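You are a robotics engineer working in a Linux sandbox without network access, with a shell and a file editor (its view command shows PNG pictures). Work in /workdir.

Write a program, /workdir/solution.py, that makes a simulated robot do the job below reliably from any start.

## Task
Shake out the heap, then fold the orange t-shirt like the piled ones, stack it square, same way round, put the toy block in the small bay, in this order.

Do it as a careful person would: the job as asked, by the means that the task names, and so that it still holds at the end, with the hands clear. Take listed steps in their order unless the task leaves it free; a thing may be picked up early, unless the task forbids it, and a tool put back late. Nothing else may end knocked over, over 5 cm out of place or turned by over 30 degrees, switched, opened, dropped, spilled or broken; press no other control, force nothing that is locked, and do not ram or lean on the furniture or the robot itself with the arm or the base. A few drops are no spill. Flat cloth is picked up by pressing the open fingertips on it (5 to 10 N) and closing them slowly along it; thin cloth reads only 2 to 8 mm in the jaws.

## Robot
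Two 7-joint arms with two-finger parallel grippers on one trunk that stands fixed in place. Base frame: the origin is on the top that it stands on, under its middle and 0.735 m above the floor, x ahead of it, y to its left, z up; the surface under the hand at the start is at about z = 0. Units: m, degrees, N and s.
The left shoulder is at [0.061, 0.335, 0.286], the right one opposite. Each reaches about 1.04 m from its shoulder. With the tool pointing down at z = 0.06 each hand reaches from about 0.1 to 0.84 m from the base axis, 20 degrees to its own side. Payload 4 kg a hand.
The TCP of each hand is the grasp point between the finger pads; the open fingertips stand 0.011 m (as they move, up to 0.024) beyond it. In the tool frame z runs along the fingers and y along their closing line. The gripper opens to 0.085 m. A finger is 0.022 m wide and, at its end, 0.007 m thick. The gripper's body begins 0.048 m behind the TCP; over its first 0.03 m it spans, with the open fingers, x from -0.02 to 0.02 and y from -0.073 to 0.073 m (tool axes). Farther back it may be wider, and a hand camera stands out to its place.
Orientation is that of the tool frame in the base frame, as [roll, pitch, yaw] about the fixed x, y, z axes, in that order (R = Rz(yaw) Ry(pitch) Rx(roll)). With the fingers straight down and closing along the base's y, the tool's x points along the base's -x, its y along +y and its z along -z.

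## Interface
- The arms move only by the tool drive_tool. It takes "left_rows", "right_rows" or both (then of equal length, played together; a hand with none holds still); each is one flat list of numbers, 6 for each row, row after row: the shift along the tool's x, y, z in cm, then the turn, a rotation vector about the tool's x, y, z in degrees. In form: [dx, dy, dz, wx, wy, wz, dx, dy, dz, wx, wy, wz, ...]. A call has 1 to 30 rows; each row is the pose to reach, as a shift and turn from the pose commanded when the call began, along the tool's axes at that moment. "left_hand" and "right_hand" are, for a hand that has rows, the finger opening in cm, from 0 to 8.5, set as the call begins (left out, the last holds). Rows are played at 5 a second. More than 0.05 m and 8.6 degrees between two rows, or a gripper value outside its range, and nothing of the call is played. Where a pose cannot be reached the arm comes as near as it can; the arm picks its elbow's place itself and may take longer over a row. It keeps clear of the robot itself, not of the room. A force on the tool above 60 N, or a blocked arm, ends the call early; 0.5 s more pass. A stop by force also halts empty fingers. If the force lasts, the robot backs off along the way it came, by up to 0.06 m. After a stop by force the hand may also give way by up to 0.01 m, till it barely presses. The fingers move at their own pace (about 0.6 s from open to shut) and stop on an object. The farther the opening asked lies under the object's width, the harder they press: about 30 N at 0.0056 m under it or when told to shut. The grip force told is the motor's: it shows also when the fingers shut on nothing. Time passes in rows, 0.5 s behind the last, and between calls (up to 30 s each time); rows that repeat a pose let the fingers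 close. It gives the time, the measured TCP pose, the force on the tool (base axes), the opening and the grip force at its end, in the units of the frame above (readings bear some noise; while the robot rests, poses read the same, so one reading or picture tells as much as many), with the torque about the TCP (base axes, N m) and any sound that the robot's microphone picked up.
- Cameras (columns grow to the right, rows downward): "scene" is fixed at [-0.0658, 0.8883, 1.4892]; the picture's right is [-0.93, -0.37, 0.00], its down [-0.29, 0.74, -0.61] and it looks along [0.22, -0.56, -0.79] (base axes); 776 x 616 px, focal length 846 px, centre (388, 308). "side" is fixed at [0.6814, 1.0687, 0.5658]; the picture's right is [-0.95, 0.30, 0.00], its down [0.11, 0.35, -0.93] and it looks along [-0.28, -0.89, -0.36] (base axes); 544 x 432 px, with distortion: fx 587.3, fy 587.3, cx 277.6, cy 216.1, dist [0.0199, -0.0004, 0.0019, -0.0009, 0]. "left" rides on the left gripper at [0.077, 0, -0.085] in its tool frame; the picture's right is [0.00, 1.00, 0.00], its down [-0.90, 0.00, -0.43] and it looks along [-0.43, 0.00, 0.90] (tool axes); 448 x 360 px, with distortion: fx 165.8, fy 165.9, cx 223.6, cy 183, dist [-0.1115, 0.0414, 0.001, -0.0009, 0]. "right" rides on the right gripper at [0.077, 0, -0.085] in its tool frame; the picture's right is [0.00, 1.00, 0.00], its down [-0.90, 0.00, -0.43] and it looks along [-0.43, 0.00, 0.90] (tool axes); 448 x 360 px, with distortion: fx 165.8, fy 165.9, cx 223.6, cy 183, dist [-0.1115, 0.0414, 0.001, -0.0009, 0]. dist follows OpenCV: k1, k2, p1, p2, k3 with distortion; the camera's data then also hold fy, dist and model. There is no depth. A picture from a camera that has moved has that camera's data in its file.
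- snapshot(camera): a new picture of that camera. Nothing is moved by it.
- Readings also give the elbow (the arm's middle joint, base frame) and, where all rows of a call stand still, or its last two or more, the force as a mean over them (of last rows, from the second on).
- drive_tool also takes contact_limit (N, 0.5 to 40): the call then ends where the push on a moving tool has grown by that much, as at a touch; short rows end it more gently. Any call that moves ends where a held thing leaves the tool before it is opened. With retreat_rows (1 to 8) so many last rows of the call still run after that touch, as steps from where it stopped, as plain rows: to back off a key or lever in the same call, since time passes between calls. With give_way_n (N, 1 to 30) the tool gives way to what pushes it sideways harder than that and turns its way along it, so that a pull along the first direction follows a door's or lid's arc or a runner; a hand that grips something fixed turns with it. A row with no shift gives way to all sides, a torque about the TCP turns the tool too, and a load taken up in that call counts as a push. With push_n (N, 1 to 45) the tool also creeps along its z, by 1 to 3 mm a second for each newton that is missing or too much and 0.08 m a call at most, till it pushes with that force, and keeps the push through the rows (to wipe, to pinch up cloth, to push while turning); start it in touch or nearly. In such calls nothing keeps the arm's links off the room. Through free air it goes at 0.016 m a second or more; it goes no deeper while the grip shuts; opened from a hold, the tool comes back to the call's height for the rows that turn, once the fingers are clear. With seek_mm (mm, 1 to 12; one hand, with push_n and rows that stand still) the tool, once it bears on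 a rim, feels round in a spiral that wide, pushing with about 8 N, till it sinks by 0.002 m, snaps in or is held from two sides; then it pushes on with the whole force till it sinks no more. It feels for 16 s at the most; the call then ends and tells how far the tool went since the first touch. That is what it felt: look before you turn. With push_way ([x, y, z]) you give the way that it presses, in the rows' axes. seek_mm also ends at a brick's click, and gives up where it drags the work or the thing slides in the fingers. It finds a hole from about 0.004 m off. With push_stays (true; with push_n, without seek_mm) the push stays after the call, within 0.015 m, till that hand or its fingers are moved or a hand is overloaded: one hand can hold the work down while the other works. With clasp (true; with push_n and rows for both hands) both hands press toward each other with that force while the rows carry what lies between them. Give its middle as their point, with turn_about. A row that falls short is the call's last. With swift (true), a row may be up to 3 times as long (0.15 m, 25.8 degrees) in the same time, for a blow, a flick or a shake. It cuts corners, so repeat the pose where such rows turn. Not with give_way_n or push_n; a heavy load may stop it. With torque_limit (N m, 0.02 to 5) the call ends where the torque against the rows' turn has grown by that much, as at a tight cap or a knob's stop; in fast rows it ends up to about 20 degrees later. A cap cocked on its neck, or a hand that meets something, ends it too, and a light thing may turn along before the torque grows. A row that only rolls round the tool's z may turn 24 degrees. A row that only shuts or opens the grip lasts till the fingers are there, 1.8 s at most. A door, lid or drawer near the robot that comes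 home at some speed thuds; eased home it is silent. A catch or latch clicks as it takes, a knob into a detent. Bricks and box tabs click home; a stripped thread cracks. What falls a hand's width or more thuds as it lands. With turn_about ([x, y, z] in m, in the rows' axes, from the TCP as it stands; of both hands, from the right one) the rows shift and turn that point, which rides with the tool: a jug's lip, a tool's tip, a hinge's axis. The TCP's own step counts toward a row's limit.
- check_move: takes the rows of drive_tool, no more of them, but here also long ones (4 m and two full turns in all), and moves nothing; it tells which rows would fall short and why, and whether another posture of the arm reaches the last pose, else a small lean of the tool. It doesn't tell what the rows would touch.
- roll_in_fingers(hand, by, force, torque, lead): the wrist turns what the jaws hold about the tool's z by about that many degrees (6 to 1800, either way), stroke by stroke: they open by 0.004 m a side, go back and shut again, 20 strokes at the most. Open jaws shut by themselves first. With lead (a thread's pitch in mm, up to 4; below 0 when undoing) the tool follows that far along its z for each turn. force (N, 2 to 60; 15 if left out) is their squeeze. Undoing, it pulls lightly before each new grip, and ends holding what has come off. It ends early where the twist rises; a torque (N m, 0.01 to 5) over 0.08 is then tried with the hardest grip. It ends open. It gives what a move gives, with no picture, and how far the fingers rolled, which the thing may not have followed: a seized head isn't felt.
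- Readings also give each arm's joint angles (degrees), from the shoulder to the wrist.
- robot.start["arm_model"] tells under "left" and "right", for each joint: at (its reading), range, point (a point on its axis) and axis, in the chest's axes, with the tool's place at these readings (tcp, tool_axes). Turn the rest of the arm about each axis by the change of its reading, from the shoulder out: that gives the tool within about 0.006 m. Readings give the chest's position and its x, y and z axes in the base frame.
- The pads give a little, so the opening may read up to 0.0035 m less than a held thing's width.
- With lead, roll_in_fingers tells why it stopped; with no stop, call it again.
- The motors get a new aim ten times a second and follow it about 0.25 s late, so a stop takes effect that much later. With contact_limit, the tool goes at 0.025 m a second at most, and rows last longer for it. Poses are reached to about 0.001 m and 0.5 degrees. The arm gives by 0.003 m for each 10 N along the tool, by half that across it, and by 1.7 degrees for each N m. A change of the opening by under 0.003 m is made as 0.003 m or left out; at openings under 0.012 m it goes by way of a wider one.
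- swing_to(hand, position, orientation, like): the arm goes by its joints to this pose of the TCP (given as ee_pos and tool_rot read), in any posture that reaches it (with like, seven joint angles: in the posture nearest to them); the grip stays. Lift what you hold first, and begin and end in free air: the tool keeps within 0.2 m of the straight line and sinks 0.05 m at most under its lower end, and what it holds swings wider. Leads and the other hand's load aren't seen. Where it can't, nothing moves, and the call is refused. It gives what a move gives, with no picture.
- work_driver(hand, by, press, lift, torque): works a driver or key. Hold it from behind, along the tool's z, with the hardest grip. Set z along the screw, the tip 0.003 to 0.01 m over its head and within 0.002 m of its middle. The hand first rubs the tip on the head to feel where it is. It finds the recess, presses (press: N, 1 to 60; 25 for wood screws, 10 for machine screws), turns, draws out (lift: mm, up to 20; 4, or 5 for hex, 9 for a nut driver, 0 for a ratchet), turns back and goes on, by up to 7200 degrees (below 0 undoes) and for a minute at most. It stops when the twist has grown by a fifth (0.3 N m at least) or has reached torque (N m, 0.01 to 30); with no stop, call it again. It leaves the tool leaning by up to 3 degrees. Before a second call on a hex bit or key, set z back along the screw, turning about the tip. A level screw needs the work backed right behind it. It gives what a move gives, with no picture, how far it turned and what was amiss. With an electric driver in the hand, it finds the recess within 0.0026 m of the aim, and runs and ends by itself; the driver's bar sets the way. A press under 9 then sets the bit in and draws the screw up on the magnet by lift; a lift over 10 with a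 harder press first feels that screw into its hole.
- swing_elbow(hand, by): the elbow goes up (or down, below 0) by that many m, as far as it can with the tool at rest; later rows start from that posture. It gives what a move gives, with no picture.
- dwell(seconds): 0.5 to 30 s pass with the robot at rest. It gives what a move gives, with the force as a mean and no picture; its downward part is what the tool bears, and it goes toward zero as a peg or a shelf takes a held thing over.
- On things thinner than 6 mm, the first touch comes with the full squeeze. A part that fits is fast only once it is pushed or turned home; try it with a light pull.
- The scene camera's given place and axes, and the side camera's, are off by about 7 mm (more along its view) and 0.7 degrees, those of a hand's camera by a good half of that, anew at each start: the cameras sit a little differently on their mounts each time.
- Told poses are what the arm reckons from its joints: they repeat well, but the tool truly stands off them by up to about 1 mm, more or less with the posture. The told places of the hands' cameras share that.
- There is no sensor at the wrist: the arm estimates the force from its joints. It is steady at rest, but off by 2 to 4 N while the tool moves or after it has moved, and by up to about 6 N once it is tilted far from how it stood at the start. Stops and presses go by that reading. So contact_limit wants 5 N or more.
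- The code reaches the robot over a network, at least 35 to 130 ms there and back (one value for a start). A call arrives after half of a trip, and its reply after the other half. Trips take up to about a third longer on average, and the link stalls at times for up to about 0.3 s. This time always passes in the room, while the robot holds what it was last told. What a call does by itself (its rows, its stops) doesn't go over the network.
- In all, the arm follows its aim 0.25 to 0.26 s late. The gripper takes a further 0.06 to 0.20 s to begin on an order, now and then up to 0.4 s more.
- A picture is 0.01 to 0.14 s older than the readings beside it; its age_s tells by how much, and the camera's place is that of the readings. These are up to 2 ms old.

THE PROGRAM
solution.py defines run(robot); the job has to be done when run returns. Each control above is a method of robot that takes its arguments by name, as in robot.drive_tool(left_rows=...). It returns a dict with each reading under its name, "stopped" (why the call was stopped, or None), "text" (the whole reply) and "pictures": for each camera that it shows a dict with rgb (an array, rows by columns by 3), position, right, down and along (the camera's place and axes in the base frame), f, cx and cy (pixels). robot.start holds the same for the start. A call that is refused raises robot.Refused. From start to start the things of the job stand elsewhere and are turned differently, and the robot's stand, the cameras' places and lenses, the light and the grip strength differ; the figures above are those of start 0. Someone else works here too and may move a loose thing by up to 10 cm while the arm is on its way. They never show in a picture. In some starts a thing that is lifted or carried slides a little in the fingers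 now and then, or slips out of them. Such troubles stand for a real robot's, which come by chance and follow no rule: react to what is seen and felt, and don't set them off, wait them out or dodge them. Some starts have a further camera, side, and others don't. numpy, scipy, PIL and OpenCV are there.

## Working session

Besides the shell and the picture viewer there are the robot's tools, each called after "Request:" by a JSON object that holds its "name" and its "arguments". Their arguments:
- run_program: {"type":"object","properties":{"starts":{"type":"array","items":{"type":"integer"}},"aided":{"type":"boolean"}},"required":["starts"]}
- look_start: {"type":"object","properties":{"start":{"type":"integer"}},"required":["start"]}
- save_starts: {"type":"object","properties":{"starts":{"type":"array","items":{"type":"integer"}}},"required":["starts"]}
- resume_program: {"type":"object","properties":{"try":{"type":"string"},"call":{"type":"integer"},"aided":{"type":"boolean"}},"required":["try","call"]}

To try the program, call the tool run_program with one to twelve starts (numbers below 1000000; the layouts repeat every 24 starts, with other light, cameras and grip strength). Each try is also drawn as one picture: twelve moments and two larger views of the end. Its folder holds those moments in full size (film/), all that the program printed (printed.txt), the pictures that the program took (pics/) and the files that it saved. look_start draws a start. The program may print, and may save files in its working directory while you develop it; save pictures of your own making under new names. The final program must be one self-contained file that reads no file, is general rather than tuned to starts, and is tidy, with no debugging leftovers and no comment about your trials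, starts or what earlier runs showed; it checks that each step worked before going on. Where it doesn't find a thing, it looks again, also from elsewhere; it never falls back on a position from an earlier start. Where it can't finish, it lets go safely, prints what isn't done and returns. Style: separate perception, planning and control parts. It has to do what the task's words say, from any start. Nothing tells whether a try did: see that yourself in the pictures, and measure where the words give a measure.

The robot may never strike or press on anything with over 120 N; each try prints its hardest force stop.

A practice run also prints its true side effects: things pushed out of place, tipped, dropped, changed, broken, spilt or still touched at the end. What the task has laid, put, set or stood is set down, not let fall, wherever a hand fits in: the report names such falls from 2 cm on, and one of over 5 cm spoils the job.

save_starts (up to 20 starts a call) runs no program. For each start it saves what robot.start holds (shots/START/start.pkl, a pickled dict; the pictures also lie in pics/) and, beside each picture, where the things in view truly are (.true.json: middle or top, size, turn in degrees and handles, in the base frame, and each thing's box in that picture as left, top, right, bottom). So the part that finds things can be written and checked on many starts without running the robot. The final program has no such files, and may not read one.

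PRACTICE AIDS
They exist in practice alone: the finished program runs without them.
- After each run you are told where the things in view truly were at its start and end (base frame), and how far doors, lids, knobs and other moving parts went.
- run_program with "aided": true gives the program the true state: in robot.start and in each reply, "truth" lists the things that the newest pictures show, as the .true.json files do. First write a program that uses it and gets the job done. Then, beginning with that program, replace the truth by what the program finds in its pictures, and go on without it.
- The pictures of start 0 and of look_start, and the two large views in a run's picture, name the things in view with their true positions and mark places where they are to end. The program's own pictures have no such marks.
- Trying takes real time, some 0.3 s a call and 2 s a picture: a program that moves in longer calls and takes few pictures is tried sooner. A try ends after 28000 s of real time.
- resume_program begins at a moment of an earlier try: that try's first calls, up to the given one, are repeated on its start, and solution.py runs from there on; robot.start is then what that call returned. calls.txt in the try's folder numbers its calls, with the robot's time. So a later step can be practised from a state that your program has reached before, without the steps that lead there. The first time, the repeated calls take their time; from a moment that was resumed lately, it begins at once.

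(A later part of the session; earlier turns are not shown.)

```bash
cd /workdir && cat src/d_ctl.py src/e_job.py
```

```text
# ----------------------------------------------------------------- control

def distance(places, axes, place, axis):
    """How far poses lie from one pose, with ten degrees counting as 12 mm."""
    turns = Rotation.from_matrix(axis.T @ axes).magnitude()
    return np.hypot(np.linalg.norm(places - place, axis=1), 0.07 * turns)


class Arms:
    """Plays planned motions on the robot and keeps its latest readings."""

    ROWS_A_CALL, SPARE_CALLS = 10, 8
    FIRM_HOLD, THICKEST_CLOTH, DRIFT = 0.0014, 0.014, 0.05

    def __init__(self, robot):
        self.robot, self.reading = robot, robot.start
        self.pose, self.aim, self.holding = {}, {}, ()
        for hand in HANDS:
            heading = bearing(hand, self.measured(hand)[0][:2]) - SIDE[hand] * self.joints(hand)[6]
            self.pose[hand] = np.array([0, 0, 0, heading, 0, 0])
        self.adopt_measured()
        self.offsets = {hand: mount_offset(View(robot.start["pictures"][hand], self.opening(hand)), *self.measured(hand))
                        for hand in HANDS}

    def measured(self, hand):
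        return (np.array(self.reading[hand + "_ee_pos"], float),
                Rotation.from_euler("xyz", self.reading[hand + "_tool_rot"], degrees=True).as_matrix())

    def joints(self, hand):
        return self.reading[hand + "_joint angles"]

    def opening(self, hand):
        return self.reading[hand + "_grip_width"]

    def view(self, camera, reply=None):
        picture = (reply or self.robot.snapshot(camera=camera))["pictures"][camera]
        return View(picture, self.opening(camera), self.offsets[camera]) if camera in HANDS else View(picture)

    def adopt_measured(self, hands=HANDS):
        """Go on from where the hands really are."""
        for hand in hands:
            tcp, axes = self.aim[hand] = self.measured(hand)
            lean = normalised(axes[:2, 2]) * math.degrees(math.acos(min(1, -axes[2, 2])))
            pose = np.r_[tcp + TCP_TO_TIP * axes[:, 2], self.pose[hand][3], lean]
            turn = tool_axes(pose).T @ axes
            pose[3] -= heading_of(turn[:2, 0])
            pose[2] -= fingertip(pose, axes)[2] - pose[2]
            self.pose[hand] = pose

    def raise_elbows(self, untangle=False):
        """The plans count on the elbows being up; on their own they drift sideways, and a wrist may flip over."""
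        for hand in HANDS:
            tcp, axes = self.aim[hand]
            usual = np.clip(elbow_up_joints(hand, tcp, axes), -172, 172)
            drift = Frame(SHOULDER[hand], -SIDE[hand] * usual[0]).local(self.reading[hand + "_elbow"])[1]
            tangled = abs(usual - self.joints(hand)).max() > 70
            if (untangle and tangled) or (abs(drift) > self.DRIFT and not tangled and self.pose[hand][2] > 0.035):
                with contextlib.suppress(self.robot.Refused):
                    self.reading = self.robot.swing_to(hand=hand, position=tcp.tolist(), like=usual.tolist(),
                                                       orientation=Rotation.from_matrix(axes).as_euler("xyz", degrees=True).tolist())
            elif abs(drift) > 2 * self.DRIFT and self.pose[hand][2] > 0.035:
                with contextlib.suppress(self.robot.Refused):
                    self.reading = self.robot.swing_elbow(hand=hand, by=0.2)
                    self.aim[hand] = self.measured(hand)

    def encode(self, rows):
        """Pairs of poses as the robot's rows, and as each tool's places and axes."""
        arguments, aims = {}, {}
        for hand in HANDS:
            poses = np.array([row[hand] for row in rows])
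            axes = tool_axes(poses)
            tcp = fingertip(poses, axes) - TCP_TO_TIP * axes[:, :, 2]
            origin, frame = self.aim[hand]
            turns = Rotation.from_matrix(frame.T @ axes).as_rotvec(degrees=True)
            arguments[hand + "_rows"] = np.c_[100 * (tcp - origin) @ frame, turns].round(4).ravel().tolist()
            aims[hand] = tcp, axes
        return arguments, aims

    def can_follow(self, motion):
        """Whether the robot, by its own reckoning, gets through a motion from where it stands."""
        keys = np.unique(np.linspace(0, len(motion) - 1, 30).round().astype(int))
        with contextlib.suppress(self.robot.Refused):
            return "short by" not in self.robot.check_move(**self.encode([motion[k].ways for k in keys])[0])["text"]
        return False

    def drive(self, rows, **options):
        """Pass these pairs of poses in one call. Returns how many lie behind: an arm may balk on the way."""
        arguments, aims = self.encode(rows)
        self.reading = self.robot.drive_tool(**arguments, **options)
        misses = np.max([distance(*aims[hand], *self.measured(hand)) for hand in HANDS], axis=0)
        stopped, astray = self.reading["stopped"], misses[-1] > 0.016
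        balked = not stopped and (astray or "short by" in self.reading["text"])
        last = misses.argmin() if balked else len(rows) - 1
        for hand in HANDS:
            self.pose[hand], self.aim[hand] = rows[last][hand], (aims[hand][0][last], aims[hand][1][last])
        if stopped or balked:
            self.adopt_measured()
        if (stopped and (astray or "contact_limit" not in options)) or misses[last] > 0.045:
            raise Setback(stopped or "a hand fell short of its path")
        return last + 1

    def rows(self, motion):
        """The beats, cut into rows that are short enough for the robot."""
        rows, last = [], self.pose
        for beat in motion:
            turn = 24 if beat.pace == SWIFT else 8
            changes = {hand: beat.ways[hand] - last[hand] for hand in HANDS}
            count = max(max(np.linalg.norm(change[:3]) / beat.pace, np.linalg.norm(change[3:]) * 1.15 / turn)
                        for change in changes.values())
            count = max(1, math.ceil(count - 1e-6))
            rows += [beat._replace(ways={hand: last[hand] + changes[hand] * (k + 1) / count for hand in HANDS})
                     for k in range(count)]
            last = beat.ways
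        return rows

    def follow(self, motion, flying, elbows_up, **options):
        """Go through beats of one manner in several calls, watching the elbows and what the hands hold."""
        most = 14 if "swift" in options else self.ROWS_A_CALL
        for _ in range(len(self.rows(motion)) // most + self.SPARE_CALLS):
            if elbows_up and not flying:
                self.raise_elbows()
            rows = self.rows(motion)
            count = math.ceil(len(rows) / math.ceil(len(rows) / most))
            motion = rows[self.drive([row.ways for row in rows[:count]], **options):]
            flying = "swift" in options
            if self.empty(self.holding):
                raise Setback("what was held has slipped out of the fingers")
            if self.reading["stopped"] or not motion:
                return
        raise Setback("an arm cannot follow its path")

    def set_grip(self, hands, opening, sink=0.0):
        row = {hand: self.pose[hand] - (0, 0, sink * (hand in hands), 0, 0, 0) for hand in HANDS}
        self.drive([row], **{hand + "_hand": 100 * opening for hand in hands})

    def empty(self, hands, least=0.0005):
        return [hand for hand in hands if self.opening(hand) < least]

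    def shut(self, hands, opening):
        """Shut the fingers; those that get too little for a firm hold try again a little lower."""
        self.set_grip(hands, 0)
        for _ in range(3):
            missed = self.empty(hands, self.FIRM_HOLD)
            if missed and opening < 0.06:
                self.set_grip(missed, opening, sink=-0.008)
                self.set_grip(missed, opening, sink=0.0095)
                self.set_grip(missed, 0)
        if self.empty(hands, self.FIRM_HOLD):
            raise Setback("the fingers got no firm hold")
        if opening < 0.06 and max(map(self.opening, hands)) > self.THICKEST_CLOTH:
            raise Setback("the fingers have caught something other than cloth")
        self.holding = hands

    def play(self, motion, hands=HANDS, elbows_up=True):
        """Go through the beats in runs of the same grip and manner, watching what these hands hold."""
        def manner(beat):
            return {"swift": True} if beat.pace == SWIFT else {"contact_limit": 8} if beat.pace == FEEL else {}
        runs, opening, flying, floor = [], 0, False, {}
        for beat in motion:
            if runs and beat.grip is None and runs[-1][0].grip != 0 and manner(beat) == manner(runs[-1][0]):
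                runs[-1].append(beat)
            else:
                runs.append([beat])
        for run in runs:
            options = manner(run[0])
            if run[0].grip == 0:
                self.shut(hands, opening)
                continue
            if run[0].grip:
                opening, self.holding = run[0].grip, ()
                options.update({hand + "_hand": 100 * opening for hand in hands})
            for beat, (hand, height) in itertools.product(run, floor.items()):
                beat.ways[hand][2] = max(beat.ways[hand][2], height)
            self.follow(run, flying, elbows_up, **options)
            flying = "swift" in options
            floor = {hand: self.pose[hand][2] for hand in hands if self.reading["stopped"]}

    def let_go(self):
        """Set down whatever is still held, open the fingers and lift the hands clear."""
        def shift(heights, **beat):
            poses = {hand: np.r_[pose[:2], heights.get(hand, pose[2]), pose[3:]] for hand, pose in self.pose.items()}
            with contextlib.suppress(Setback, self.robot.Refused):
                self.play([Beat(poses, **beat)])
        held, self.holding = [hand for hand in self.holding if not self.empty([hand])], ()
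        if held:
            shift({hand: min(self.pose[hand][2], 0.1) for hand in held})
            shift({hand: min(self.pose[hand][2], BLOCK_GRIP) for hand in held}, pace=FEEL)
        shift({}, grip=max(0.03, *(min(self.opening(hand) + 0.015, 0.08) for hand in HANDS)))
        shift({hand: max(self.pose[hand][2], 0.12) for hand in HANDS})

# --------------------------------------------------------------------- job

class Job:
    """The steps in their order. Each has a check by eye and is repeated while the check fails."""

    def __init__(self, robot):
        self.arms, self.troubles = Arms(robot), (Setback, robot.Refused)
        self.cameras = list(robot.start["pictures"])
        self.first_views = [self.arms.view(camera, robot.start) for camera in self.cameras]
        self.room = self.views = self.laid = self.place = self.sleeves = self.shirt = self.folded = None
        self.pile = self.tray = self.block = None
        self.on_pile = self.in_bay = False

    def steps(self):
        return [("finding the things", self.is_surveyed, self.survey, 3),
                ("shaking out the shirt", self.is_spread, self.spread, 12),
                ("folding its sides", self.is_narrow, self.fold_side, 5),
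                ("folding it in half", self.is_halved, self.fold_in_half, 3),
                ("stacking it", self.is_stacked, self.stack, 3),
                ("putting the block in the small bay", self.is_tidy, self.put_block_away, 9)]

    def persist(self, check, act, tries):
        """Returns why the step is not done, or None."""
        reason = None
        for tries_left in range(tries, -1, -1):
            try:
                if check():
                    return None
                if tries_left:
                    reason = "it does not look right"
                    act()
            except self.troubles as trouble:
                reason, self.views = str(trouble), None
                self.arms.let_go()
        return reason

    def move(self, choices, hands=HANDS):
        motions = plan_motions(self.room, choices, self.arms.pose)
        if not motions:
            raise Setback("the arms have no clear way")
        self.views = None
        self.arms.play(motions[0], hands)

    def look(self, frame):
        """Both hands' views from above a place; they stay good until something is moved."""
        if self.views is None:
            self.move(overview(frame.origin, frame.heading))
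            self.arms.raise_elbows(untangle=True)
            self.views = {hand: self.arms.view(hand) for hand in HANDS}
        return self.views

    def look_closely(self, hand, frame, height, alone=False):
        choices = camera_over(hand, frame.origin, frame.heading, height)
        self.move(with_other_aside(self.room, hand, choices) if alone else choices, [hand])
        self.arms.raise_elbows(untangle=True)
        return self.arms.view(hand)

    def search(self, name, find, views=()):
        """Find a thing in these views, or else in new ones from other places over the table."""
        thing = find(views)
        for place in LOOKOUTS:
            if thing is None:
                with contextlib.suppress(Setback):
                    self.move(overview(np.array(place), self.room.wall.heading))
                thing = find([self.arms.view(camera) for camera in self.cameras])
        return found(thing, name)

    def search_block(self, views=()):
        return self.search("block", lambda views: find_block(views, self.room.wall, self.tray), views)

    def over_shirt(self, views, heading):
        """The place from which to look down on the shirt, no nearer to the wall than the shelf allows."""
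        ahead, left = self.room.wall.local(self.search("shirt", lambda views: spot(views, ORANGE, TABLE_GREY), views))
        return Frame(self.room.wall.at(min(ahead, -0.3), left), heading)

    def see_shirt(self, height):
        place = self.over_shirt(self.look(self.place).values(), self.place.heading)
        if np.linalg.norm(place.origin - self.place.origin) > 0.1:
            self.place, self.views = place, None
        return cloth_outline(self.look(self.place).values(), self.place.origin, height)

    def see_pile(self, views=()):
        place = None if self.pile is None else self.pile.origin
        for _ in range(3):
            if place is None:
                place = self.search("pile", lambda views: spot(views, TEAL, TRAY_WOOD), views)
            self.room.widen(place, 0.16)
            view = self.look_closely("right", Frame(place, self.room.wall.heading), 0.3)
            pile, place, views = find_pile(view), None, [view]
            if pile:
                self.pile, self.tray = pile, find_tray(view, pile)
                self.room.widen(self.tray.corners(), 0.045)
                return view
        raise Setback("the pile is not in sight")

    def is_surveyed(self):
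        return self.laid is not None

    def survey(self):
        self.arms.raise_elbows(untangle=True)
        views, right_hand = self.first_views, self.arms.pose["right"][:2]
        self.room = Room(find_back_wall(views) or Frame((0.75, 0), 0), right_hand)
        self.place = self.over_shirt(views, self.room.wall.heading)
        views = views + list(self.look(self.place).values())
        cloth = found(find_cloth(self.views.values(), TABLE_GRID, 0.005), "heap")
        self.room = Room(self.search("back wall", find_back_wall, views), right_hand)
        self.block = self.search_block(views)
        views.append(self.see_pile(views))
        self.room.note("block", self.block, BLOCK_SIZE)
        self.room.note("tray", self.tray, TRAY_RIM)
        self.room.note("pile", self.pile, PILE_TOP)
        solids = [self.tray, self.block, Box((0, 0), 0, 0.14, 0.18)] + [Box(SHOULDER[hand], 0, 0.1, 0.1) for hand in HANDS]
        self.laid = choose_work_place(self.room, free_room([view for view in views if view.on_hand], cloth, solids))

    def is_spread(self):
        outline, self.shirt = self.see_shirt(0.004), None
        self.sleeves = Sleeves(outline, self.laid.heading)
        with contextlib.suppress(Setback):
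            self.shirt = Spread(outline, self.laid.heading)
        if not (self.shirt and self.sleeves.apart and self.shirt.is_even(self.sleeves, 0.37)):
            return False
        self.place = Frame(self.shirt.frame.at(-0.21), self.shirt.frame.heading)
        return True

    def spread(self):
        """Do the next thing that the shirt needs to come to lie flat, by how it lies now."""
        if self.sleeves.apart and self.sleeves.shoulders_out:
            self.move(close_collar(self.sleeves))
            self.sleeves, self.shirt = Sleeves(self.see_shirt(0.004), self.laid.heading), None
        seams = self.shirt and self.shirt.is_even(self.sleeves, 0.24) and find_seams(self.views, self.shirt.top)
        if not self.sleeves.apart:
            motions = [shake_out(find_sleeves(self.views, self.place.origin, self.room.wall.heading), self.laid)]
        else:
            motions = open_collar(self.shirt.frame, seams) if seams else [shake_again(self.sleeves, self.laid, self.tray)]
        self.place = Frame(self.laid.at(-0.19), self.laid.heading)
        self.move(motions)

    def unfolded_sides(self):
        return [sign for sign in (1, -1)
                if max(sign * self.shirt.cuff(sign)[1], sign * self.shirt.side(sign, -0.025)) > FOLD_WIDTH / 2 + 0.045]

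    def is_narrow(self):
        self.shirt = Shape(self.see_shirt(0.006), self.shirt.frame)
        return not self.unfolded_sides()

    def fold_side(self):
        shirt, sign = self.shirt, self.unfolded_sides()[0]
        self.move(fold_side(shirt.frame, sign, shirt.side(sign, -0.025), shirt.side(sign, -0.1), shirt.cuff(sign), shirt.neck()))

    def see_folded(self, outline, heading):
        self.folded = Shape(outline, fitted_box(outline, heading))
        return self.folded.frame

    def back_corners(self, inset):
        """Where to pinch the back end of the folded shirt, near its two sides."""
        sides = {hand: self.folded.side(SIDE[hand], 0.035 - self.folded.frame.length / 2) - SIDE[hand] * inset for hand in HANDS}
        return {hand: (self.folded.back(left), left) for hand, left in sides.items()}

    def is_halved(self):
        return self.see_folded(self.see_shirt(0.012), self.place.heading).length < 0.26

    def fold_in_half(self):
        strip = self.folded.frame
        self.place = Frame(strip.at(0.1), strip.heading)
        self.move(fold_in_half(strip, self.back_corners(0.017)))

    def is_stacked(self):
        if not self.on_pile:
            return False
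        view = self.look_closely("right", self.pile, 0.3, alone=True)
        self.tray = find_tray(view, self.pile)
        packet = self.see_folded(cloth_outline([view], self.pile.origin, PILE_TOP + 0.012), self.pile.heading)
        return np.linalg.norm(packet.origin - self.pile.origin) < 0.016 and abs(wrap(packet.heading - self.pile.heading)) < 6

    def stack(self):
        if not (self.folded.frame.length < 0.26 if self.on_pile else self.is_halved()):
            raise Setback("the folded shirt has come undone")
        if not self.on_pile:
            self.see_pile()
        self.room.forget("pile")
        self.move(stack(self.folded.frame, self.back_corners(0.024), self.pile, PILE_TOP * self.on_pile))
        self.on_pile = True
        self.room.note("pile", self.pile, PILE_TOP + 0.025)

    def bay(self):
        return Frame(self.tray.at(self.tray.length / 2 - BAY_INSET), self.tray.heading)

    def is_tidy(self):
        if self.in_bay:
            self.in_bay = block_is_in(self.look_closely("right", self.bay(), 0.2, alone=True), self.bay())
        return self.in_bay

    def block_stays(self, view, leeway):
        """Whether the block is where it was thought to be; either way it is then known anew."""
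        before, self.block = self.block, self.search_block([view])
        return np.linalg.norm(self.block.origin - before.origin) < leeway

    def put_block_away(self):
        self.room.forget("block", "tray")
        bay = self.bay()
        cost, hand = min((block_hold(self.room, hand, [self.block, bay])[0], hand) for hand in HANDS)
        side = np.sign(bay.local(self.block.origin)[1])
        target, route, floor = bay, [bay.at(0, 0.19 * side), bay.origin], BAY_FLOOR
        if cost > 12 and np.linalg.norm(self.block.origin - self.place.origin) > 0.1:
            target, route, floor = self.place, [self.place.origin], 0.0
            hand = min(HANDS, key=lambda hand: block_hold(self.room, hand, [self.block, target])[0])
        above = Frame(self.block.origin, bearing(hand, self.block.origin))
        if not self.block_stays(self.look_closely(hand, above, 0.14, alone=True), 0.04):
            return
        for _ in range(2):
            beats = move_block(hand, self.block, route, floor, *block_hold(self.room, hand, [self.block, target])[1:])
            self.move(with_other_aside(self.room, hand, [beats[:1]]), [hand])
            if self.block_stays(self.arms.view(hand), 0.012):
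                self.in_bay = target is bay
                self.move(with_other_aside(self.room, hand, [beats]), [hand])
                self.block = target
                return


def found(thing, name):
    if thing is None:
        raise Setback(f"the {name} is not in sight")
    return thing


def run(robot):
    job = Job(robot)
    steps = job.steps()
    for number, (name, check, act, tries) in enumerate(steps):
        reason = job.persist(check, act, tries)
        if reason:
            print(f"Stopped at {name}: {reason}. Not done:", "; ".join(step[0] for step in steps[number:]))
            return
    print("The shirt is folded and stacked, and the block is in the small bay.")
```

```bash
cd /workdir && cat exp/dbg.py; echo ------; cat tools/mock2.py; ls exp tools; cat exp/vary19.py exp/vary0.py
```

```text
# ================= practice wrapper (not part of the final program)
import os, re, pickle, time, traceback
_log = open('log.txt', 'w')
def log(*a):
    _log.write(' '.join(str(x) for x in a) + '\n'); _log.flush()
np.set_printoptions(precision=3, suppress=True, linewidth=200)

class Tap:
    def __init__(s, robot):
        s.r = robot; s.start = robot.start; s.Refused = robot.Refused; s.tag = 'x'; s.truth = {}; s.n = 0; s.note(robot.start); s.used = {}
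    def note(s, r):
        t = r.get('truth') or []
        for th in (t.get('things', t) if isinstance(t, dict) else t):
            old = s.truth.get(th['name']); s.truth[th['name']] = th
            if old and 'centre' in th and 'orange' not in th['name'] and np.abs(np.subtract(old['centre'], th['centre'])).max() > 0.003: log('  MOVED', th['name'], old['centre'], th['centre'], th.get('yaw'), th.get('tilt'))
            if 'orange' in th['name'] and (not old or old['centre'] != th['centre']): log('  truth', th['centre'], th['own_corners'], th['neck'], th['lies_open'], th['top_z'], th.get('corners'))
    def snapshot(s, camera):
        r = s.r.snapshot(camera=camera); s.n += 1; s.note(r); key = (s.tag, camera); s.used[key] = k = s.used.get(key, -1) + 1
        name = '%s%s_%s' % (s.tag, 'abcdefghijklmnopqrstuvwxyz'[k % 26] if k else '', camera); log('   #%d snap' % s.n, name)
        pickle.dump(r['pictures'][camera], open(name + '.pkl', 'wb')); return r
    def __getattr__(s, name):
        def call(**k):
            t = time.time()
            try: r = getattr(s.r, name)(**k)
            except s.Refused as e: log('   REFUSED', name, {a: b for a, b in k.items() if 'rows' not in a}, str(e)[:300]); raise
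            s.n += 1
            log('   #%d' % s.n, name, len(k.get('left_rows', [])) // 6, {a: (round(b, 3) if isinstance(b, float) else b) for a, b in k.items() if 'rows' not in a}, 't', r.get('time_s'), 'real %.0f' % (time.time() - t), r.get('stopped'))
            if 'left_ee_pos' in r:
                for h in HANDS: log('     ', h[0], r[h + '_ee_pos'], r[h + '_contact_force'], 'w', r[h + '_grip_width'], r[h + '_gripper_force'], np.round(r[h + '_joint angles']).astype(int))
            extra = [l for l in r['text'].split('\n') if l and not l.startswith(('left_', 'right_', 'time_s', 'chest')) and 'joints allow' not in l]
            if extra: log('      !', extra)
            return r
        return call

def F(f): return 'None' if f is None else '%s %.1f' % (f.origin, f.heading) + (' %.3f x %.3f' % (f.length, f.width) if hasattr(f, 'length') else '')

def explain(room, motion):
    g = globals(); real = g['penalty']; out = []
    names = 'far near j6 j7 az j2 straight flip shelf back side table pole fixed'.split()
    for k, b in enumerate(motion):
        B = {}; row = []
        for h in HANDS:
            got = []; g['penalty'] = lambda x: (got.append(float(np.max(x))), real(x))[1]
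            B[h] = room.posture(h, b.ways[h][None])[0][0]; g['penalty'] = real
            row += ['%s.%s %.3f' % (h[0], n, v) for n, v in zip(names, got) if v > 0.008]
        d = np.linalg.norm(B['left'][:, None] - B['right'], axis=2) - RADII[:, None] - RADII
        if d.min() < 0.012: row.append('pair%s %.3f' % (list(map(int, np.unravel_index(d.argmin(), d.shape))), d.min()))
        if row: out.append('%d%s:' % (k, '*' if b.grip == 0 else '') + ' '.join(row))
    if out: log('     ?', ' | '.join(out))

_plan_motion, _run, TAP = plan_motion, run, None
def plan_motion(room, choices, start):
    worst, motion = _plan_motion(room, choices, start); log(TAP.tag, 'strain %.1f' % worst); explain(room, motion)
    for h in HANDS: log('    ', h[0], ' '.join('%d:%d,%d' % (b.ways[h][3], *np.rint(b.ways[h][4:])) + ('*' if b.grip == 0 else '') for b in motion))
    return worst, motion

TAGS = dict(survey='sv', spread='spread', is_spread='s1', fold_side='side', is_narrow='s3', fold_in_half='half', is_halved='s4',
            stack='stack', is_stacked='s5', put_block_away='block', is_tidy='s6')
def traced(name):
    inner = getattr(Job, name)
    def outer(job, *a):
        outer_tag = TAP.tag; TAP.tag = TAGS[name]; t0 = time.process_time()
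        try: r = inner(job, *a)
        except Setback as e: log('SETBACK', name, e); raise
        T = TAP.truth; note = ''
        if name == 'survey':
            note = ['cal', *(1000 * job.arms.offsets[h] for h in HANDS), 'wall', F(job.room.wall), 'side %.3f' % (job.room.wall.at(0, job.room.side_wall)[1]), 'block', F(job.block), 'pile', F(job.pile), 'tray', F(job.tray), 'laid', F(job.laid)]
        if name == 'is_spread' and job.shirt: s = job.shirt; note = [F(s.frame), 'w %.3f len %.3f' % (s.width, s.length), 'twist %.0f' % wrap(s.frame.heading - job.sleeves.frame.heading), job.sleeves.apart, job.sleeves.shoulders_out, s.frame.local(list(job.sleeves.tips.values())).ravel()] + (['sh', np.ravel(list(s.shoulders().values())), 'neck %.3f' % s.neck()] if job.lies_open() else [])
        if name == 'is_narrow': note = [job.shirt.cuff(1), job.shirt.cuff(-1), 'neck %.3f' % job.shirt.neck(), 'hem %.3f %.3f' % (job.shirt.side(1, -.025), job.shirt.side(-1, -.025))]
        if name in ('is_halved', 'is_stacked') and job.folded and (name == 'is_halved' or job.on_pile):
            loc = job.folded.local; b = job.folded.frame; note = [F(b), 'all', np.ptp(loc, axis=0), 'widths', np.array([np.ptp(loc[abs(loc[:, 0] - a * b.length) < 0.005, 1]) if (abs(loc[:, 0] - a * b.length) < 0.005).any() else 0 for a in np.linspace(-0.42, 0.42, 6)])]
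            if name == 'is_stacked': note += ['off', job.pile.local(b.origin), '%.1f' % wrap(b.heading - job.pile.heading)]
        if name == 'put_block_away': note = [F(job.block), job.in_bay]
        if name in ('survey', 'stack') and 'folded teal t-shirt' in T:
            t = T['folded teal t-shirt']; P = Frame(t['centre'], t['yaw'] + 90); note = list(note) + ['pile true', F(P), 'pile err', P.local(job.pile.origin), '%.1f' % wrap(job.pile.heading - P.heading), 'bay err', job.bay().origin - T['small bay']['top'][:2]]
        log('=', name, r, *note, 'cpu %.1f' % (time.process_time() - t0)); TAP.tag = outer_tag; return r
    setattr(Job, name, outer)
for _name in TAGS: traced(_name)

def named(name, tag):
    inner = globals()[name]
    def outer(*a):
        if TAP.tag == 'spread': TAP.tag = tag
        return inner(*a)
    globals()[name] = outer
for _n, _t in (('shake_out', 'heap'), ('open_collar', 'flap'), ('close_collar', 'close'), ('shake_again', 'again'), ('smooth', 'draw')): named(_n, _t)

_drive = Arms.drive
def drive(arms, paths, **o):
    n = _drive(arms, paths, **o); log('      off', *(np.round(1000 * (arms.measured(h)[0] - arms.aim[h][0]), 1) for h in HANDS), *(['BALK', n, len(paths)] if n < len(paths) else [])); return n
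Arms.drive = drive

_stays = Job.block_stays
def stays(job, view, leeway):
    before = job.block; r = _stays(job, view, leeway); t = TAP.truth.get('toy block', {})
    log('= stays', r, F(before), '->', F(job.block), 'true', t.get('centre'), t.get('yaw')); return r
Job.block_stays = stays

def run(robot):
    global TAP
    m = re.search(r'start(\d+)', os.getcwd()); number = int(m.group(1)) if m else 0
    TAP = Tap(robot); VARY(number // 24 % 12); log('tune', TUNE)
    try: _run(TAP)
    except Exception: log('CRASH', traceback.format_exc()); print('crash')
------
"""Kinematic stand-in with crude pictures: catches logic errors before a real try."""
from tools.s import *
from scipy.spatial.transform import Rotation as Rot
import runpy
HN=('left','right')
def fr(o,h):
    h=np.radians(h); A=np.array([[np.cos(h),np.sin(h)],[-np.sin(h),np.cos(h)]]); return lambda P: np.array(o[:2])+np.array(P,float)@A
def rect(l,w,c=0): return [(c+l/2,w/2),(c+l/2,-w/2),(c-l/2,-w/2),(c-l/2,w/2)]
def sym(P): return P+[(a,-b) for a,b in P[::-1]]
class Refused(Exception): pass
class Mock:
    Refused=Refused
    def __init__(s,i):
        s.start=start(i); s.T=truth(i); s.start['truth']=list(s.T.values()); s.t=0; s.stage=0; s.held=False; s.i=i
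        s.pose={h:(np.array(s.start[h+'_ee_pos']),Rot.from_euler('xyz',s.start[h+'_tool_rot'],degrees=True).as_matrix()) for h in HN}; s.w=dict.fromkeys(HN,0.085)
        S=mod(); s.wall=S.find_back_wall([S.View(p,0.085 if n in HN else None) for n,p in s.start['pictures'].items()])
        sh=s.T['orange t-shirt']; n=np.array(sh['neck'])-sh['centre']
        s.cloth=fr(sh['centre'],np.degrees(np.arctan2(n[1],n[0])))([(.086,-.096),(.129,-.019),(.08,.05),(0,.08),(-.092,.08),(-.09,0),(-.06,-.07)]); s.cz=0.005
        s.block=np.array(s.T['toy block']['centre'][:2]); s.byaw=s.T['toy block']['yaw']; s.rows=0
    def reply(s):
        r=dict(s.start); r['time_s']=round(s.t,1); r['text']=''; r['stopped']=None
        for h in HN:
            sh=np.array([.061,.335*(1 if h=='left' else -1),.286]); r[h+'_elbow']=sh+(0,0,.4); r[h+'_joint angles']=[0,30,0,80,0,80,0]
        for h in HN: r[h+'_ee_pos']=s.pose[h][0].round(4); r[h+'_tool_rot']=Rot.from_matrix(s.pose[h][1]).as_euler('xyz',degrees=True); r[h+'_grip_width']=s.w[h]
        return r
    def snapshot(s,camera):
        p=dict(s.start['pictures'][camera])
        if camera in HN:
            t,R=s.pose[camera]; p.update(position=t+R@[.077,0,-.085],right=R@[0,1,0],down=R@[-.9027,0,-.4302],along=R@[-.4302,0,.9027])
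            v,u=np.indices((360,448)); K=np.array([[p['f'],0,p['cx']],[0,p['fy'],p['cy']],[0,0,1]])
            xy=cv2.undistortPoints(np.c_[u.ravel(),v.ravel()].astype(float)[:,None],K,np.array(p['dist']))[:,0]
            d=p['along']+xy[:,:1]*p['right']+xy[:,1:]*p['down']; im=np.full((360*448,3),170,np.uint8)
            te=s.T['folded teal t-shirt']; P=fr(te['centre'],te['yaw']+90)
            polys=[(P(rect(.36,.25,-.031)),.018,(120,105,80)),(P(rect(.205,.172)),.04,(45,80,77)),(P(rect(.01,.07,.06)),.047,(38,68,66)),*[(fr(s.block,s.byaw)(rect(.04,.04)),z,(160,112,85)) for z in (.004,.022,.04)],(s.cloth,s.cz,(140,80,43))]+[(q,.005,(105,60,32)) for q in getattr(s,'lines',[])]
            for k,c in enumerate([(110,45,42),(150,130,60),(50,85,64),(50,72,98)]): polys.append((fr(s.wall.origin,s.wall.heading)(np.array(rect(.05,.06))+(0,.1*k-.15)),.03,c))
            for poly,z,c in polys:
                k=(z-p['position'][2])/np.minimum(d[:,2],-1e-3); X=p['position'][:2]+k[:,None]*d[:,:2]
                m=np.zeros((1200,2000),np.uint8); cv2.fillPoly(m,[np.rint((poly[:,::-1]+(1,.2))*1000).astype(np.int32)],1)
                I=np.rint((X+(.2,1))*1000).astype(int); ok=(I>=0).all(1)&(I<(1200,2000)).all(1); ok[ok]=m[I[ok,0],I[ok,1]]>0; im[ok]=c
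            p['rgb']=im.reshape(360,448,3)
        r=s.reply(); r['pictures']={camera:p}; return r
    def tips(s): return [s.pose[h][0]+.024*s.pose[h][1][:,2] for h in HN]
    def release(s):
        a,b=s.tips(); d=a-b; h=np.degrees(np.arctan2(d[1],d[0]))-90; s.stage+=1
        if s.stage==1:
            s.F=fr(fr((a+b)/2,h)([(.287,-.028)])[0],h-4); s.cloth=s.F(sym([(0,.157),(-.21,.157),(-.25,.235),(-.285,.23)])); s.lines=[s.F([(-.18,k*.07),(-.177,k*.07),(-.212,k*.15),(-.215,k*.15)]) for k in (1,-1)]
        if s.stage==2: F0=s.F; s.F=lambda P: F0(np.array(P,float)-(.04,0)); s.lines=[]; s.cloth=s.F(sym([(0,.157),(-.27,.157),(-.28,.21),(-.33,.24),(-.38,.16),(-.426,.055)]))
        if s.stage==3: s.cloth=s.F([(0,.09),(-.41,.09),(-.426,.05),(-.426,-.055),(-.38,-.16),(-.33,-.24),(-.28,-.21),(-.27,-.157),(0,-.157)])
        if s.stage==4: s.cloth=s.F(sym([(0,.09),(-.405,.09),(-.426,.055)])); s.cz=.008
        if s.stage==5: s.cloth=s.F(sym([(0.015,.055),(0,.09),(-.2,.09)])); s.cz=.015
        if s.stage==6: s.cloth=fr((a+b)/2,h)(rect(.21,.18,.09)); s.cz=.06
    def drive_tool(s,left_rows=None,right_rows=None,swift=False,left_hand=None,right_hand=None,**kw):
        rows={h:np.array(r).reshape(-1,6) for h,r in (('left',left_rows),('right',right_rows)) if r is not None}
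        g=dict(left=left_hand,right=right_hand)
        if s.held and any(g[h] for h in HN):
            if s.held=='cloth': s.release()
            else: s.block=s.tips()[HN.index(s.held)][:2]
            s.held=False
        for h in HN:
            if g[h] is not None: s.w[h]=max(g[h]/100,0.003)
        for h,t in zip(HN,s.tips()):
            if g[h] is not None and np.linalg.norm(t[:2]-s.block)<0.02 and t[2]<.04 and g[h]<4: s.held=h; s.w[h]=0.039
        if left_hand==0 and right_hand==0: s.held='cloth'
        for h,r in rows.items():
            assert 1<=len(r)<=30; s.rows+=len(r)/2
            r=np.r_[np.zeros((1,6)),r]; k=3 if swift else 1
            assert np.linalg.norm(np.diff(r[:,:3],axis=0),axis=1).max()<5*k,'step'
            q=Rot.from_rotvec(r[:,3:],degrees=True); assert np.degrees((q[:-1].inv()*q[1:]).magnitude()).max()<8.6*k,'turn'
            p,R=s.pose[h]; s.pose[h]=(p+R@r[-1,:3]/100,R@q[-1].as_matrix())
        s.t+=0.3+0.2*len(r); return s.reply()
    def dwell(s,seconds): s.t+=seconds; return s.reply()
    def swing_elbow(s,**k): return s.reply()
    def swing_to(s,**k): return s.reply()
def go(k,path='/workdir/solution.py'):
    d=f'/tmp/mock_start{k}'; os.makedirs(d,exist_ok=True); os.chdir(d)
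    m=Mock(k%24); runpy.run_path(path)['run'](m); os.chdir('/workdir'); return m
if __name__=='__main__':
    for k in map(int,sys.argv[1:]):
        t=time.time()
        try: m=go(k); err='t=%.0f'%m.t
        except Exception as e:
            import traceback; err=traceback.format_exc()[-500:]
        L=open(f'/tmp/mock_start{k}/log.txt').read().split('\n')
        print(k,[l[l.index('laid'):l.index('pile err')] for l in L if l.startswith('= survey')],' '.join(l.replace(' strain ',':') for l in L if ' strain' in l and float(l.split()[-1])>1.5),[l[:90] for l in L if l.startswith(('SETB','CRASH'))],err,'%.0fs'%(time.time()-t),flush=True)
exp:
base.py
dbg.py
dry.py
dry2.py
e1.py
e2.py
e3.py
e4.py
job5.py
rooms.py
vary0.py
vary10.py
vary11.py
vary16.py
vary17.py
vary18.py
vary19.py

tools:
cal.py
cal2.py
chain.py
collar.py
crease.py
cyc.py
dry.py
fin.py
first.py
flap.py
flap2.py
flare.py
geo.py
grips.py
joints.py
kin.py
mock.py
mock2.py
mont.py
neck.py
neckrow.py
place.py
rooms.py
s.py
seq.py
sides.py
st.py
stages.py
swivel.py
v.py

def VARY(k):
    TUNE['wipe'] = (None, (0.002, 0.05, 0.04), (-0.001, 0.05, 0.04))[k % 3]
    if k % 3: TUNE['drawn'] = 0.025
    TUNE['creases'], TUNE['cuff_down'] = (({1: (0.088, 0.082), -1: (0.086, 0.062)}, 0.0), ({1: (0.088, 0.082), -1: (0.086, 0.062)}, 0.035))[k // 6]

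def VARY(k): pass
```

```bash
cd /workdir && cat tools/fin.py && python -m tools.fin 019 && cp out/a.png out/f19.png && python -m tools.fin 017 && cp out/a.png out/f17.png; cat tools/crease.py tools/collar.py
```

```text
"""python -m tools.fin RUN [cols]: the end state on the pile: measures and a montage"""
from tools.s import *
from tools.stages import fused
import re,ast
S=mod()
def info(d):
    txt=open(d+'/log.txt').read(); L=txt.split('\n')
    T=[l for l in L if l.startswith('  truth')]
    P=re.findall(r'pile true \[(.*?)\] (\S+)',txt); P=S.Frame(np.array(P[-1][0].split(),float),float(P[-1][1])) if P else None
    t=None
    if T:
        m=re.match(r'  truth (\[.*?\]) (\[\[.*?\]\]) (\[.*?\]) (\S+) (\S+) (.*)',T[-1]); t=[np.array(ast.literal_eval(x)) for x in m.groups()]
    return txt,P,t
if __name__=='__main__':
  ims=[];lab=[]
  for d in dirs(int(sys.argv[1])):
    n=d.split('start')[-1]; txt,P,t=info(d); m=re.findall(r'= is_stacked (\w+) \[(.*?)\] (\S+) (\S+) x (\S+) all (\[.*?\]) widths (\[.*?\]) off (\[.*?\]) (\S+)',txt)
    if not m: print(n,'-'); continue
    m=m[-1]; row='%s %s %sx%s all %s w %s off %s %s'%(n,m[0][0],m[3][2:],m[4][2:],*[np.rint(1000*np.array(x[1:-1].split(),float)).astype(int) for x in m[5:8]],m[8])
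    B=S.Frame(np.array(m[1].split(),float),float(m[2])); F=P or B
    if t: c=F.local(t[5])*1000; row+=' | box %s neck %s top %d open %.2f'%(' '.join('%d,%d'%tuple(q) for q in c),np.rint(F.local(t[2])*1000).astype(int),t[4]*1000,t[3])
    print(row)
    f=sorted(glob.glob(d+'/s5*_right.pkl'))[0 if len(sys.argv)>3 else -1]; res=0.0009
    for f in sorted(glob.glob(d+'/s5*_right.pkl')): name=os.path.basename(f).split('_')[0]
    o=fused(d,name,(0.29,0.26),res,0.06,F.heading,F.origin); H,W=o.shape[:2]
    for l,w,c in ((.217,.178,(0,255,255)),):
        q=F.local(S.Box(F.origin,F.heading,l,w).corners()); cv2.polylines(o,[np.c_[W/2-q[:,1]/res,H/2-q[:,0]/res].astype(np.int32)],True,c,1,cv2.LINE_AA)
    if t:
        for q,col in [(t[2],(0,255,0))]+[(q,(255,0,0)) for q in t[5]]:
            a,b=F.local(q); cv2.circle(o,(int(W/2-b/res),int(H/2-a/res)),4,col,1,cv2.LINE_AA)
    ims.append(o); lab.append(n)
  cv2.imwrite('out/a.png',mont(ims,int(sys.argv[2]) if len(sys.argv)>2 else 4,1.0,lab))
2023 T 215x207 all [226 215] w [192 198 206 207 213 214] off [ 0 -1] -1.8 | box 92,95 -105,94 -111,-88 86,-112 neck [103   5] top 82 open 0.30
2063 T 214x193 all [235 205] w [188 190 192 193 197 190] off [2 4] -0.3 | box -105,89 -101,-83 113,-98 79,89 neck [107 -14] top 87 open 0.28
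2074 T 221x183 all [227 194] w [184 176 184 186 190 174] off [3 7] -1.2 | box 101,77 -104,93 -106,-76 91,-89 neck [108  -9] top 85 open 0.28
2096 T 211x213 all [232 243] w [170 192 208 220 236 228] off [7 3] 2.2 | box 78,111 -111,89 -83,-78 93,-123 neck [106  35] top 89 open 0.30
2131 T 225x182 all [234 194] w [160 171 181 187 193 192] off [  5 -12] -0.6 | box 90,80 -100,76 -103,-81 102,-108 neck [115 -17] top 84 open 0.28
2158 T 215x200 all [235 223] w [172 186 195 208 215 212] off [3 3] 0.7 | box 68,109 -108,92 -101,-64 104,-112 neck [97 24] top 84 open 0.30
2160 T 199x208 all [220 212] w [207 204 203 209 210 208] off [ 7 -3] -1.0 | box 84,102 -88,97 -101,-95 100,-99 neck [ 97 -25] top 89 open 0.28
2187 T 216x207 all [222 213] w [190 203 207 209 212 205] off [1 0] -1.8 | box 76,105 -103,93 -103,-92 93,-103 neck [106 -22] top 89 open 0.30
2213 T 217x211 all [231 225] w [199 200 206 216 219 211] off [4 3] 1.0 | box -102,104 -89,-96 93,-112 75,116 neck [104  34] top 82 open 0.32
2244 T 208x184 all [232 192] w [192 187 185 183 182 165] off [14  5] -5.0 | box -75,109 -101,-74 115,-90 99,69 neck [113 -24] top 92 open 0.27
2270 T 203x188 all [222 197] w [184 188 188 191 190 179] off [-4 -6] -4.9 | box -89,93 -103,-84 94,-106 75,84 neck [ 87 -36] top 97 open 0.26
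2297 T 199x183 all [211 198] w [184 183 192 191 179 180] off [ 7 -7] -2.1 | box -89,89 -96,-85 93,-104 86,83 neck [ 99 -13] top 88 open 0.26
1447 T 231x190 all [242 209] w [163 172 181 204 205 200] off [3 0] -2.7 | box 101,91 -108,85 -110,-64 103,-112 neck [116   5] top 81 open 0.29
1465 T 208x180 all [222 195] w [165 167 178 187 189 193] off [0 6] 0.8 | box 87,95 -95,88 -102,-73 95,-87 neck [92  8] top 92 open 0.25
1490 T 207x185 all [224 195] w [166 174 181 189 188 192] off [8 3] 1.5 | box 97,90 -98,87 -95,-74 111,-92 neck [102  12] top 87 open 0.27
1516 T 214x178 all [233 197] w [167 167 175 184 186 188] off [-1  5] 0.5 | box 95,88 -105,88 -102,-79 104,-93 neck [105 -22] top 85 open 0.27
1542 T 209x182 all [221 194] w [176 176 180 184 186 192] off [-1  3] -1.3 | box -92,90 -103,-82 93,-95 96,88 neck [99 -1] top 83 open 0.26
1568 T 205x195 all [224 215] w [175 176 189 207 212 212] off [ 3 -2] -0.3 | box 84,97 -102,86 -96,-85 99,-111 neck [100 -11] top 81 open 0.28
1607 -
1618 T 210x192 all [220 209] w [171 177 200 206 197 179] off [1 0] -0.2 | box 71,92 -95,87 -101,-72 97,-113 neck [103 -33] top 85 open 0.28
1645 T 197x176 all [221 194] w [164 168 170 179 188 193] off [ 3 -2] 1.2 | box -104,76 -91,-85 89,-95 86,81 neck [84  3] top 93 open 0.24
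1671 T 221x188 all [230 208] w [164 166 182 200 206 196] off [0 2] -2.4 | box 81,93 -101,87 -101,-74 109,-97 neck [113 -22] top 90 open 0.28
1697 T 212x179 all [228 196] w [162 166 174 186 192 196] off [0 5] 1.4 | box 84,96 -106,86 -103,-75 99,-92 neck [99 11] top 84 open 0.26
1724 T 208x185 all [220 208] w [165 167 182 193 206 207] off [7 0] -1.7 | box 98,91 -93,88 -101,-76 94,-104 neck [101   2] top 80 open 0.27
"""python -m tools.crease RUN..: where the creases came to lie, against the mirror of the hands' own paths"""
from tools.s import *
import re
S=mod()
def outline(d,tag,cal,near):
    V=[S.View(pk(f'{d}/{tag}_{h}.pkl'),0.02,cal[h]) for h in S.HANDS]; return S.cloth_outline(V,near,0.006)
for run in sys.argv[1:]:
  for d in dirs(int(run)):
    txt=open(d+'/log.txt').read(); L=txt.split('\n'); n=d.split('start')[-1]
    m=re.findall(r'= is_spread True \[(.*?)\] (\S+)',txt)
    if not m or 'SETBACK fold_side' in txt: continue
    F=S.Frame(np.array(m[-1][0].split(),float),float(m[-1][1])); c=re.search(r'cal \[(.*?)\] \[(.*?)\]',txt)
    cal=dict(zip(S.HANDS,[np.array(x.split(),float)/1000 for x in c.groups()] if c else [np.zeros(3)]*2))
    idx=[i for i,l in enumerate(L) if re.match(r'\w+ strain',l)]+[len(L)]; segs=[L[a:b] for a,b in zip(idx,idx[1:]) if L[a].startswith('side ')]
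    tags=sorted({os.path.basename(f).split('_')[0] for f in glob.glob(d+'/s3*_right.pkl')})
    if len(segs)!=2 or len(tags)<2: continue
    row=[n]
    for sign,seg,tag in zip((1,-1),segs,tags[-2:]):
        calls=[(l,seg[i+1],seg[i+2]) for i,l in enumerate(seg) if re.match(r'   #\d+ drive',l)]
        k=[i for i,c in enumerate(calls) if "_hand': 0" in c[0]][-1]; r=[i for i,c in enumerate(calls) if "_hand': 2.0" in c[0]][0]
        pos=lambda l:F.local(np.array(re.findall(r'\[([^\]]*)\]',l)[0].split(','),float)); w=lambda l:float(re.search(r' w (\S+)',l)[1])
        H=sorted([(pos(calls[k][j]),pos(calls[r-1][j]),w(calls[k][j]),w(calls[r-1][j])) for j in (1,2)],key=lambda t:t[0][0])
        sh=S.Shape(outline(d,tag,cal,F.at(-0.2)),F); row+=['|']
        for (a,b,w0,w1),st in zip(H,(-0.31,-0.05)):
            row+=['%3d %+3d w%2d'%(sign*500*(a[1]+b[1]),1000*sign*(sh.side(sign,st)-(a[1]+b[1])/2),w1*1e4)]
        row+=['mid %3d'%(1000*sign*sh.side(sign,-0.2))]
    print(*row)
"""python -m tools.collar RUN..: what predicts where the collar ends up"""
from tools.s import *
from tools.stages import fused
import re,ast
S=mod(); R=[]
def V(d,tag,cal,hands=S.HANDS): return [S.View(pk(f'{d}/{tag}_{h}.pkl'),0.02,cal[h]) for h in hands]
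def sun(v,box,z):
    g=S.Grid(box,0.002); p=S.Plan(v,g,z); m=g.morph((p.red<0.2)&(p.light>0.6),cv2.MORPH_OPEN,0.006); b=g.blobs(m,0.0005,0.003)
    return g.points[b[0]].mean(0) if b else np.full(2,np.nan)
def front_collar(v,P,z):
    g=S.Grid(S.Box(P.at(0.05),P.heading,0.13,0.24),0.001); light=np.log(S.Plan(v,g,z).light); dark=np.clip(cv2.GaussianBlur(light,(0,0),5)-cv2.GaussianBlur(light,(0,0),1),-.05,.05)
    x=np.linspace(-.04,.04,33); a,l,c,s=np.meshgrid(np.arange(0.025,0.09,0.001),np.arange(-.05,.05,.002),(8,11,14),(-.2,-.1,0,.1,.2),indexing='ij')
    pts=np.stack([a[...,None]+c[...,None]*x*x+s[...,None]*x,l[...,None]+x+0*a[...,None]],-1)@P.axes+P.origin; sc=dark[g.index(pts)].mean(-1); k=np.unravel_index(sc.argmax(),sc.shape)
    return l[k]-s[k]/(2*c[k])*0.5,a[k]
for run in sys.argv[1:]:
  for d in dirs(int(run)):
    txt=open(d+'/log.txt').read(); n=d.split('start')[-1]
    m=re.findall(r'= is_spread True \[(.*?)\] (\S+)',txt)
    if not m or 'SETBACK fold' in txt or not os.path.exists(d+'/s5_right.pkl'): continue
    F=S.Frame(np.array(m[-1][0].split(),float),float(m[-1][1])); c=re.search(r'cal \[(.*?)\] \[(.*?)\]',txt)
    cal=dict(zip(S.HANDS,[np.array(x.split(),float)/1000 for x in c.groups()] if c else [np.zeros(3)]*2))
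    T=lambda p:sorted({os.path.basename(f).split('_')[0] for f in glob.glob(f'{d}/{p}*_right.pkl')})
    a=S.Shape(S.cloth_outline(V(d,T('s1')[-1],cal),F.at(-.2),0.004),F); b=S.Shape(S.cloth_outline(V(d,T('s3')[-1],cal),F.at(-.2),0.006),F)
    P=re.findall(r'pile true \[(.*?)\] (\S+)',txt)
    if not P: continue
    P=S.Frame(np.array(P[-1][0].split(),float),float(P[-1][1])); v=V(d,'s5',cal,['right']); o=S.Shape(S.cloth_outline(v,P.origin,0.065),P)
    mid=lambda s,x:(s.side(1,x)+s.side(-1,x))/2; wid=lambda s,x:s.side(1,x)-s.side(-1,x)
    col,ca=front_collar(v[0],P,0.07); sn=P.local(sun(v[0],S.Box(P.origin,P.heading,.14,.13),0.07))
    row=1000*np.array([col-mid(o,.06),sn[1]-mid(o,-.02),a.neck(),(a.cuff(1)[1]+a.cuff(-1)[1])/2,mid(a,-.22),mid(b,-.33),mid(b,-.22),mid(b,-.05),wid(b,-.33),wid(b,-.22),wid(b,-.05),wid(o,.06),wid(o,-.07),mid(o,.06)-mid(o,-.07)])
    R.append(row); print(n,' '.join('%4.0f'%x for x in row))
print('     col  sun neck cuff body  s33  s22  s05  w33  w22  w05 wtop wfold skew')
R=np.array(R); R=R[np.isfinite(R).all(1)]; np.save('/tmp/R.npy',R); print('mean',' '.join('%4.0f'%x for x in R.mean(0))); print('sd  ',' '.join('%4.0f'%x for x in R.std(0)))
def fit(y,xs):
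    A=np.c_[R[:,xs],np.ones(len(R))]; k=np.linalg.lstsq(A,R[:,y],rcond=None)[0]; print(y,xs,k.round(2),'res %.1f'%(R[:,y]-A@k).std())
for xs in ([5],[5,2],[5,3],[5,6],[5,4],[5,2,3,4,6]): fit(0,xs)
for xs in ([6],[6,2],[6,3],[6,4]): fit(1,xs)
fit(11,[8]); fit(11,[8,9]); fit(11,[8,9,10]); fit(12,[9]); fit(13,[5,6,7])
```

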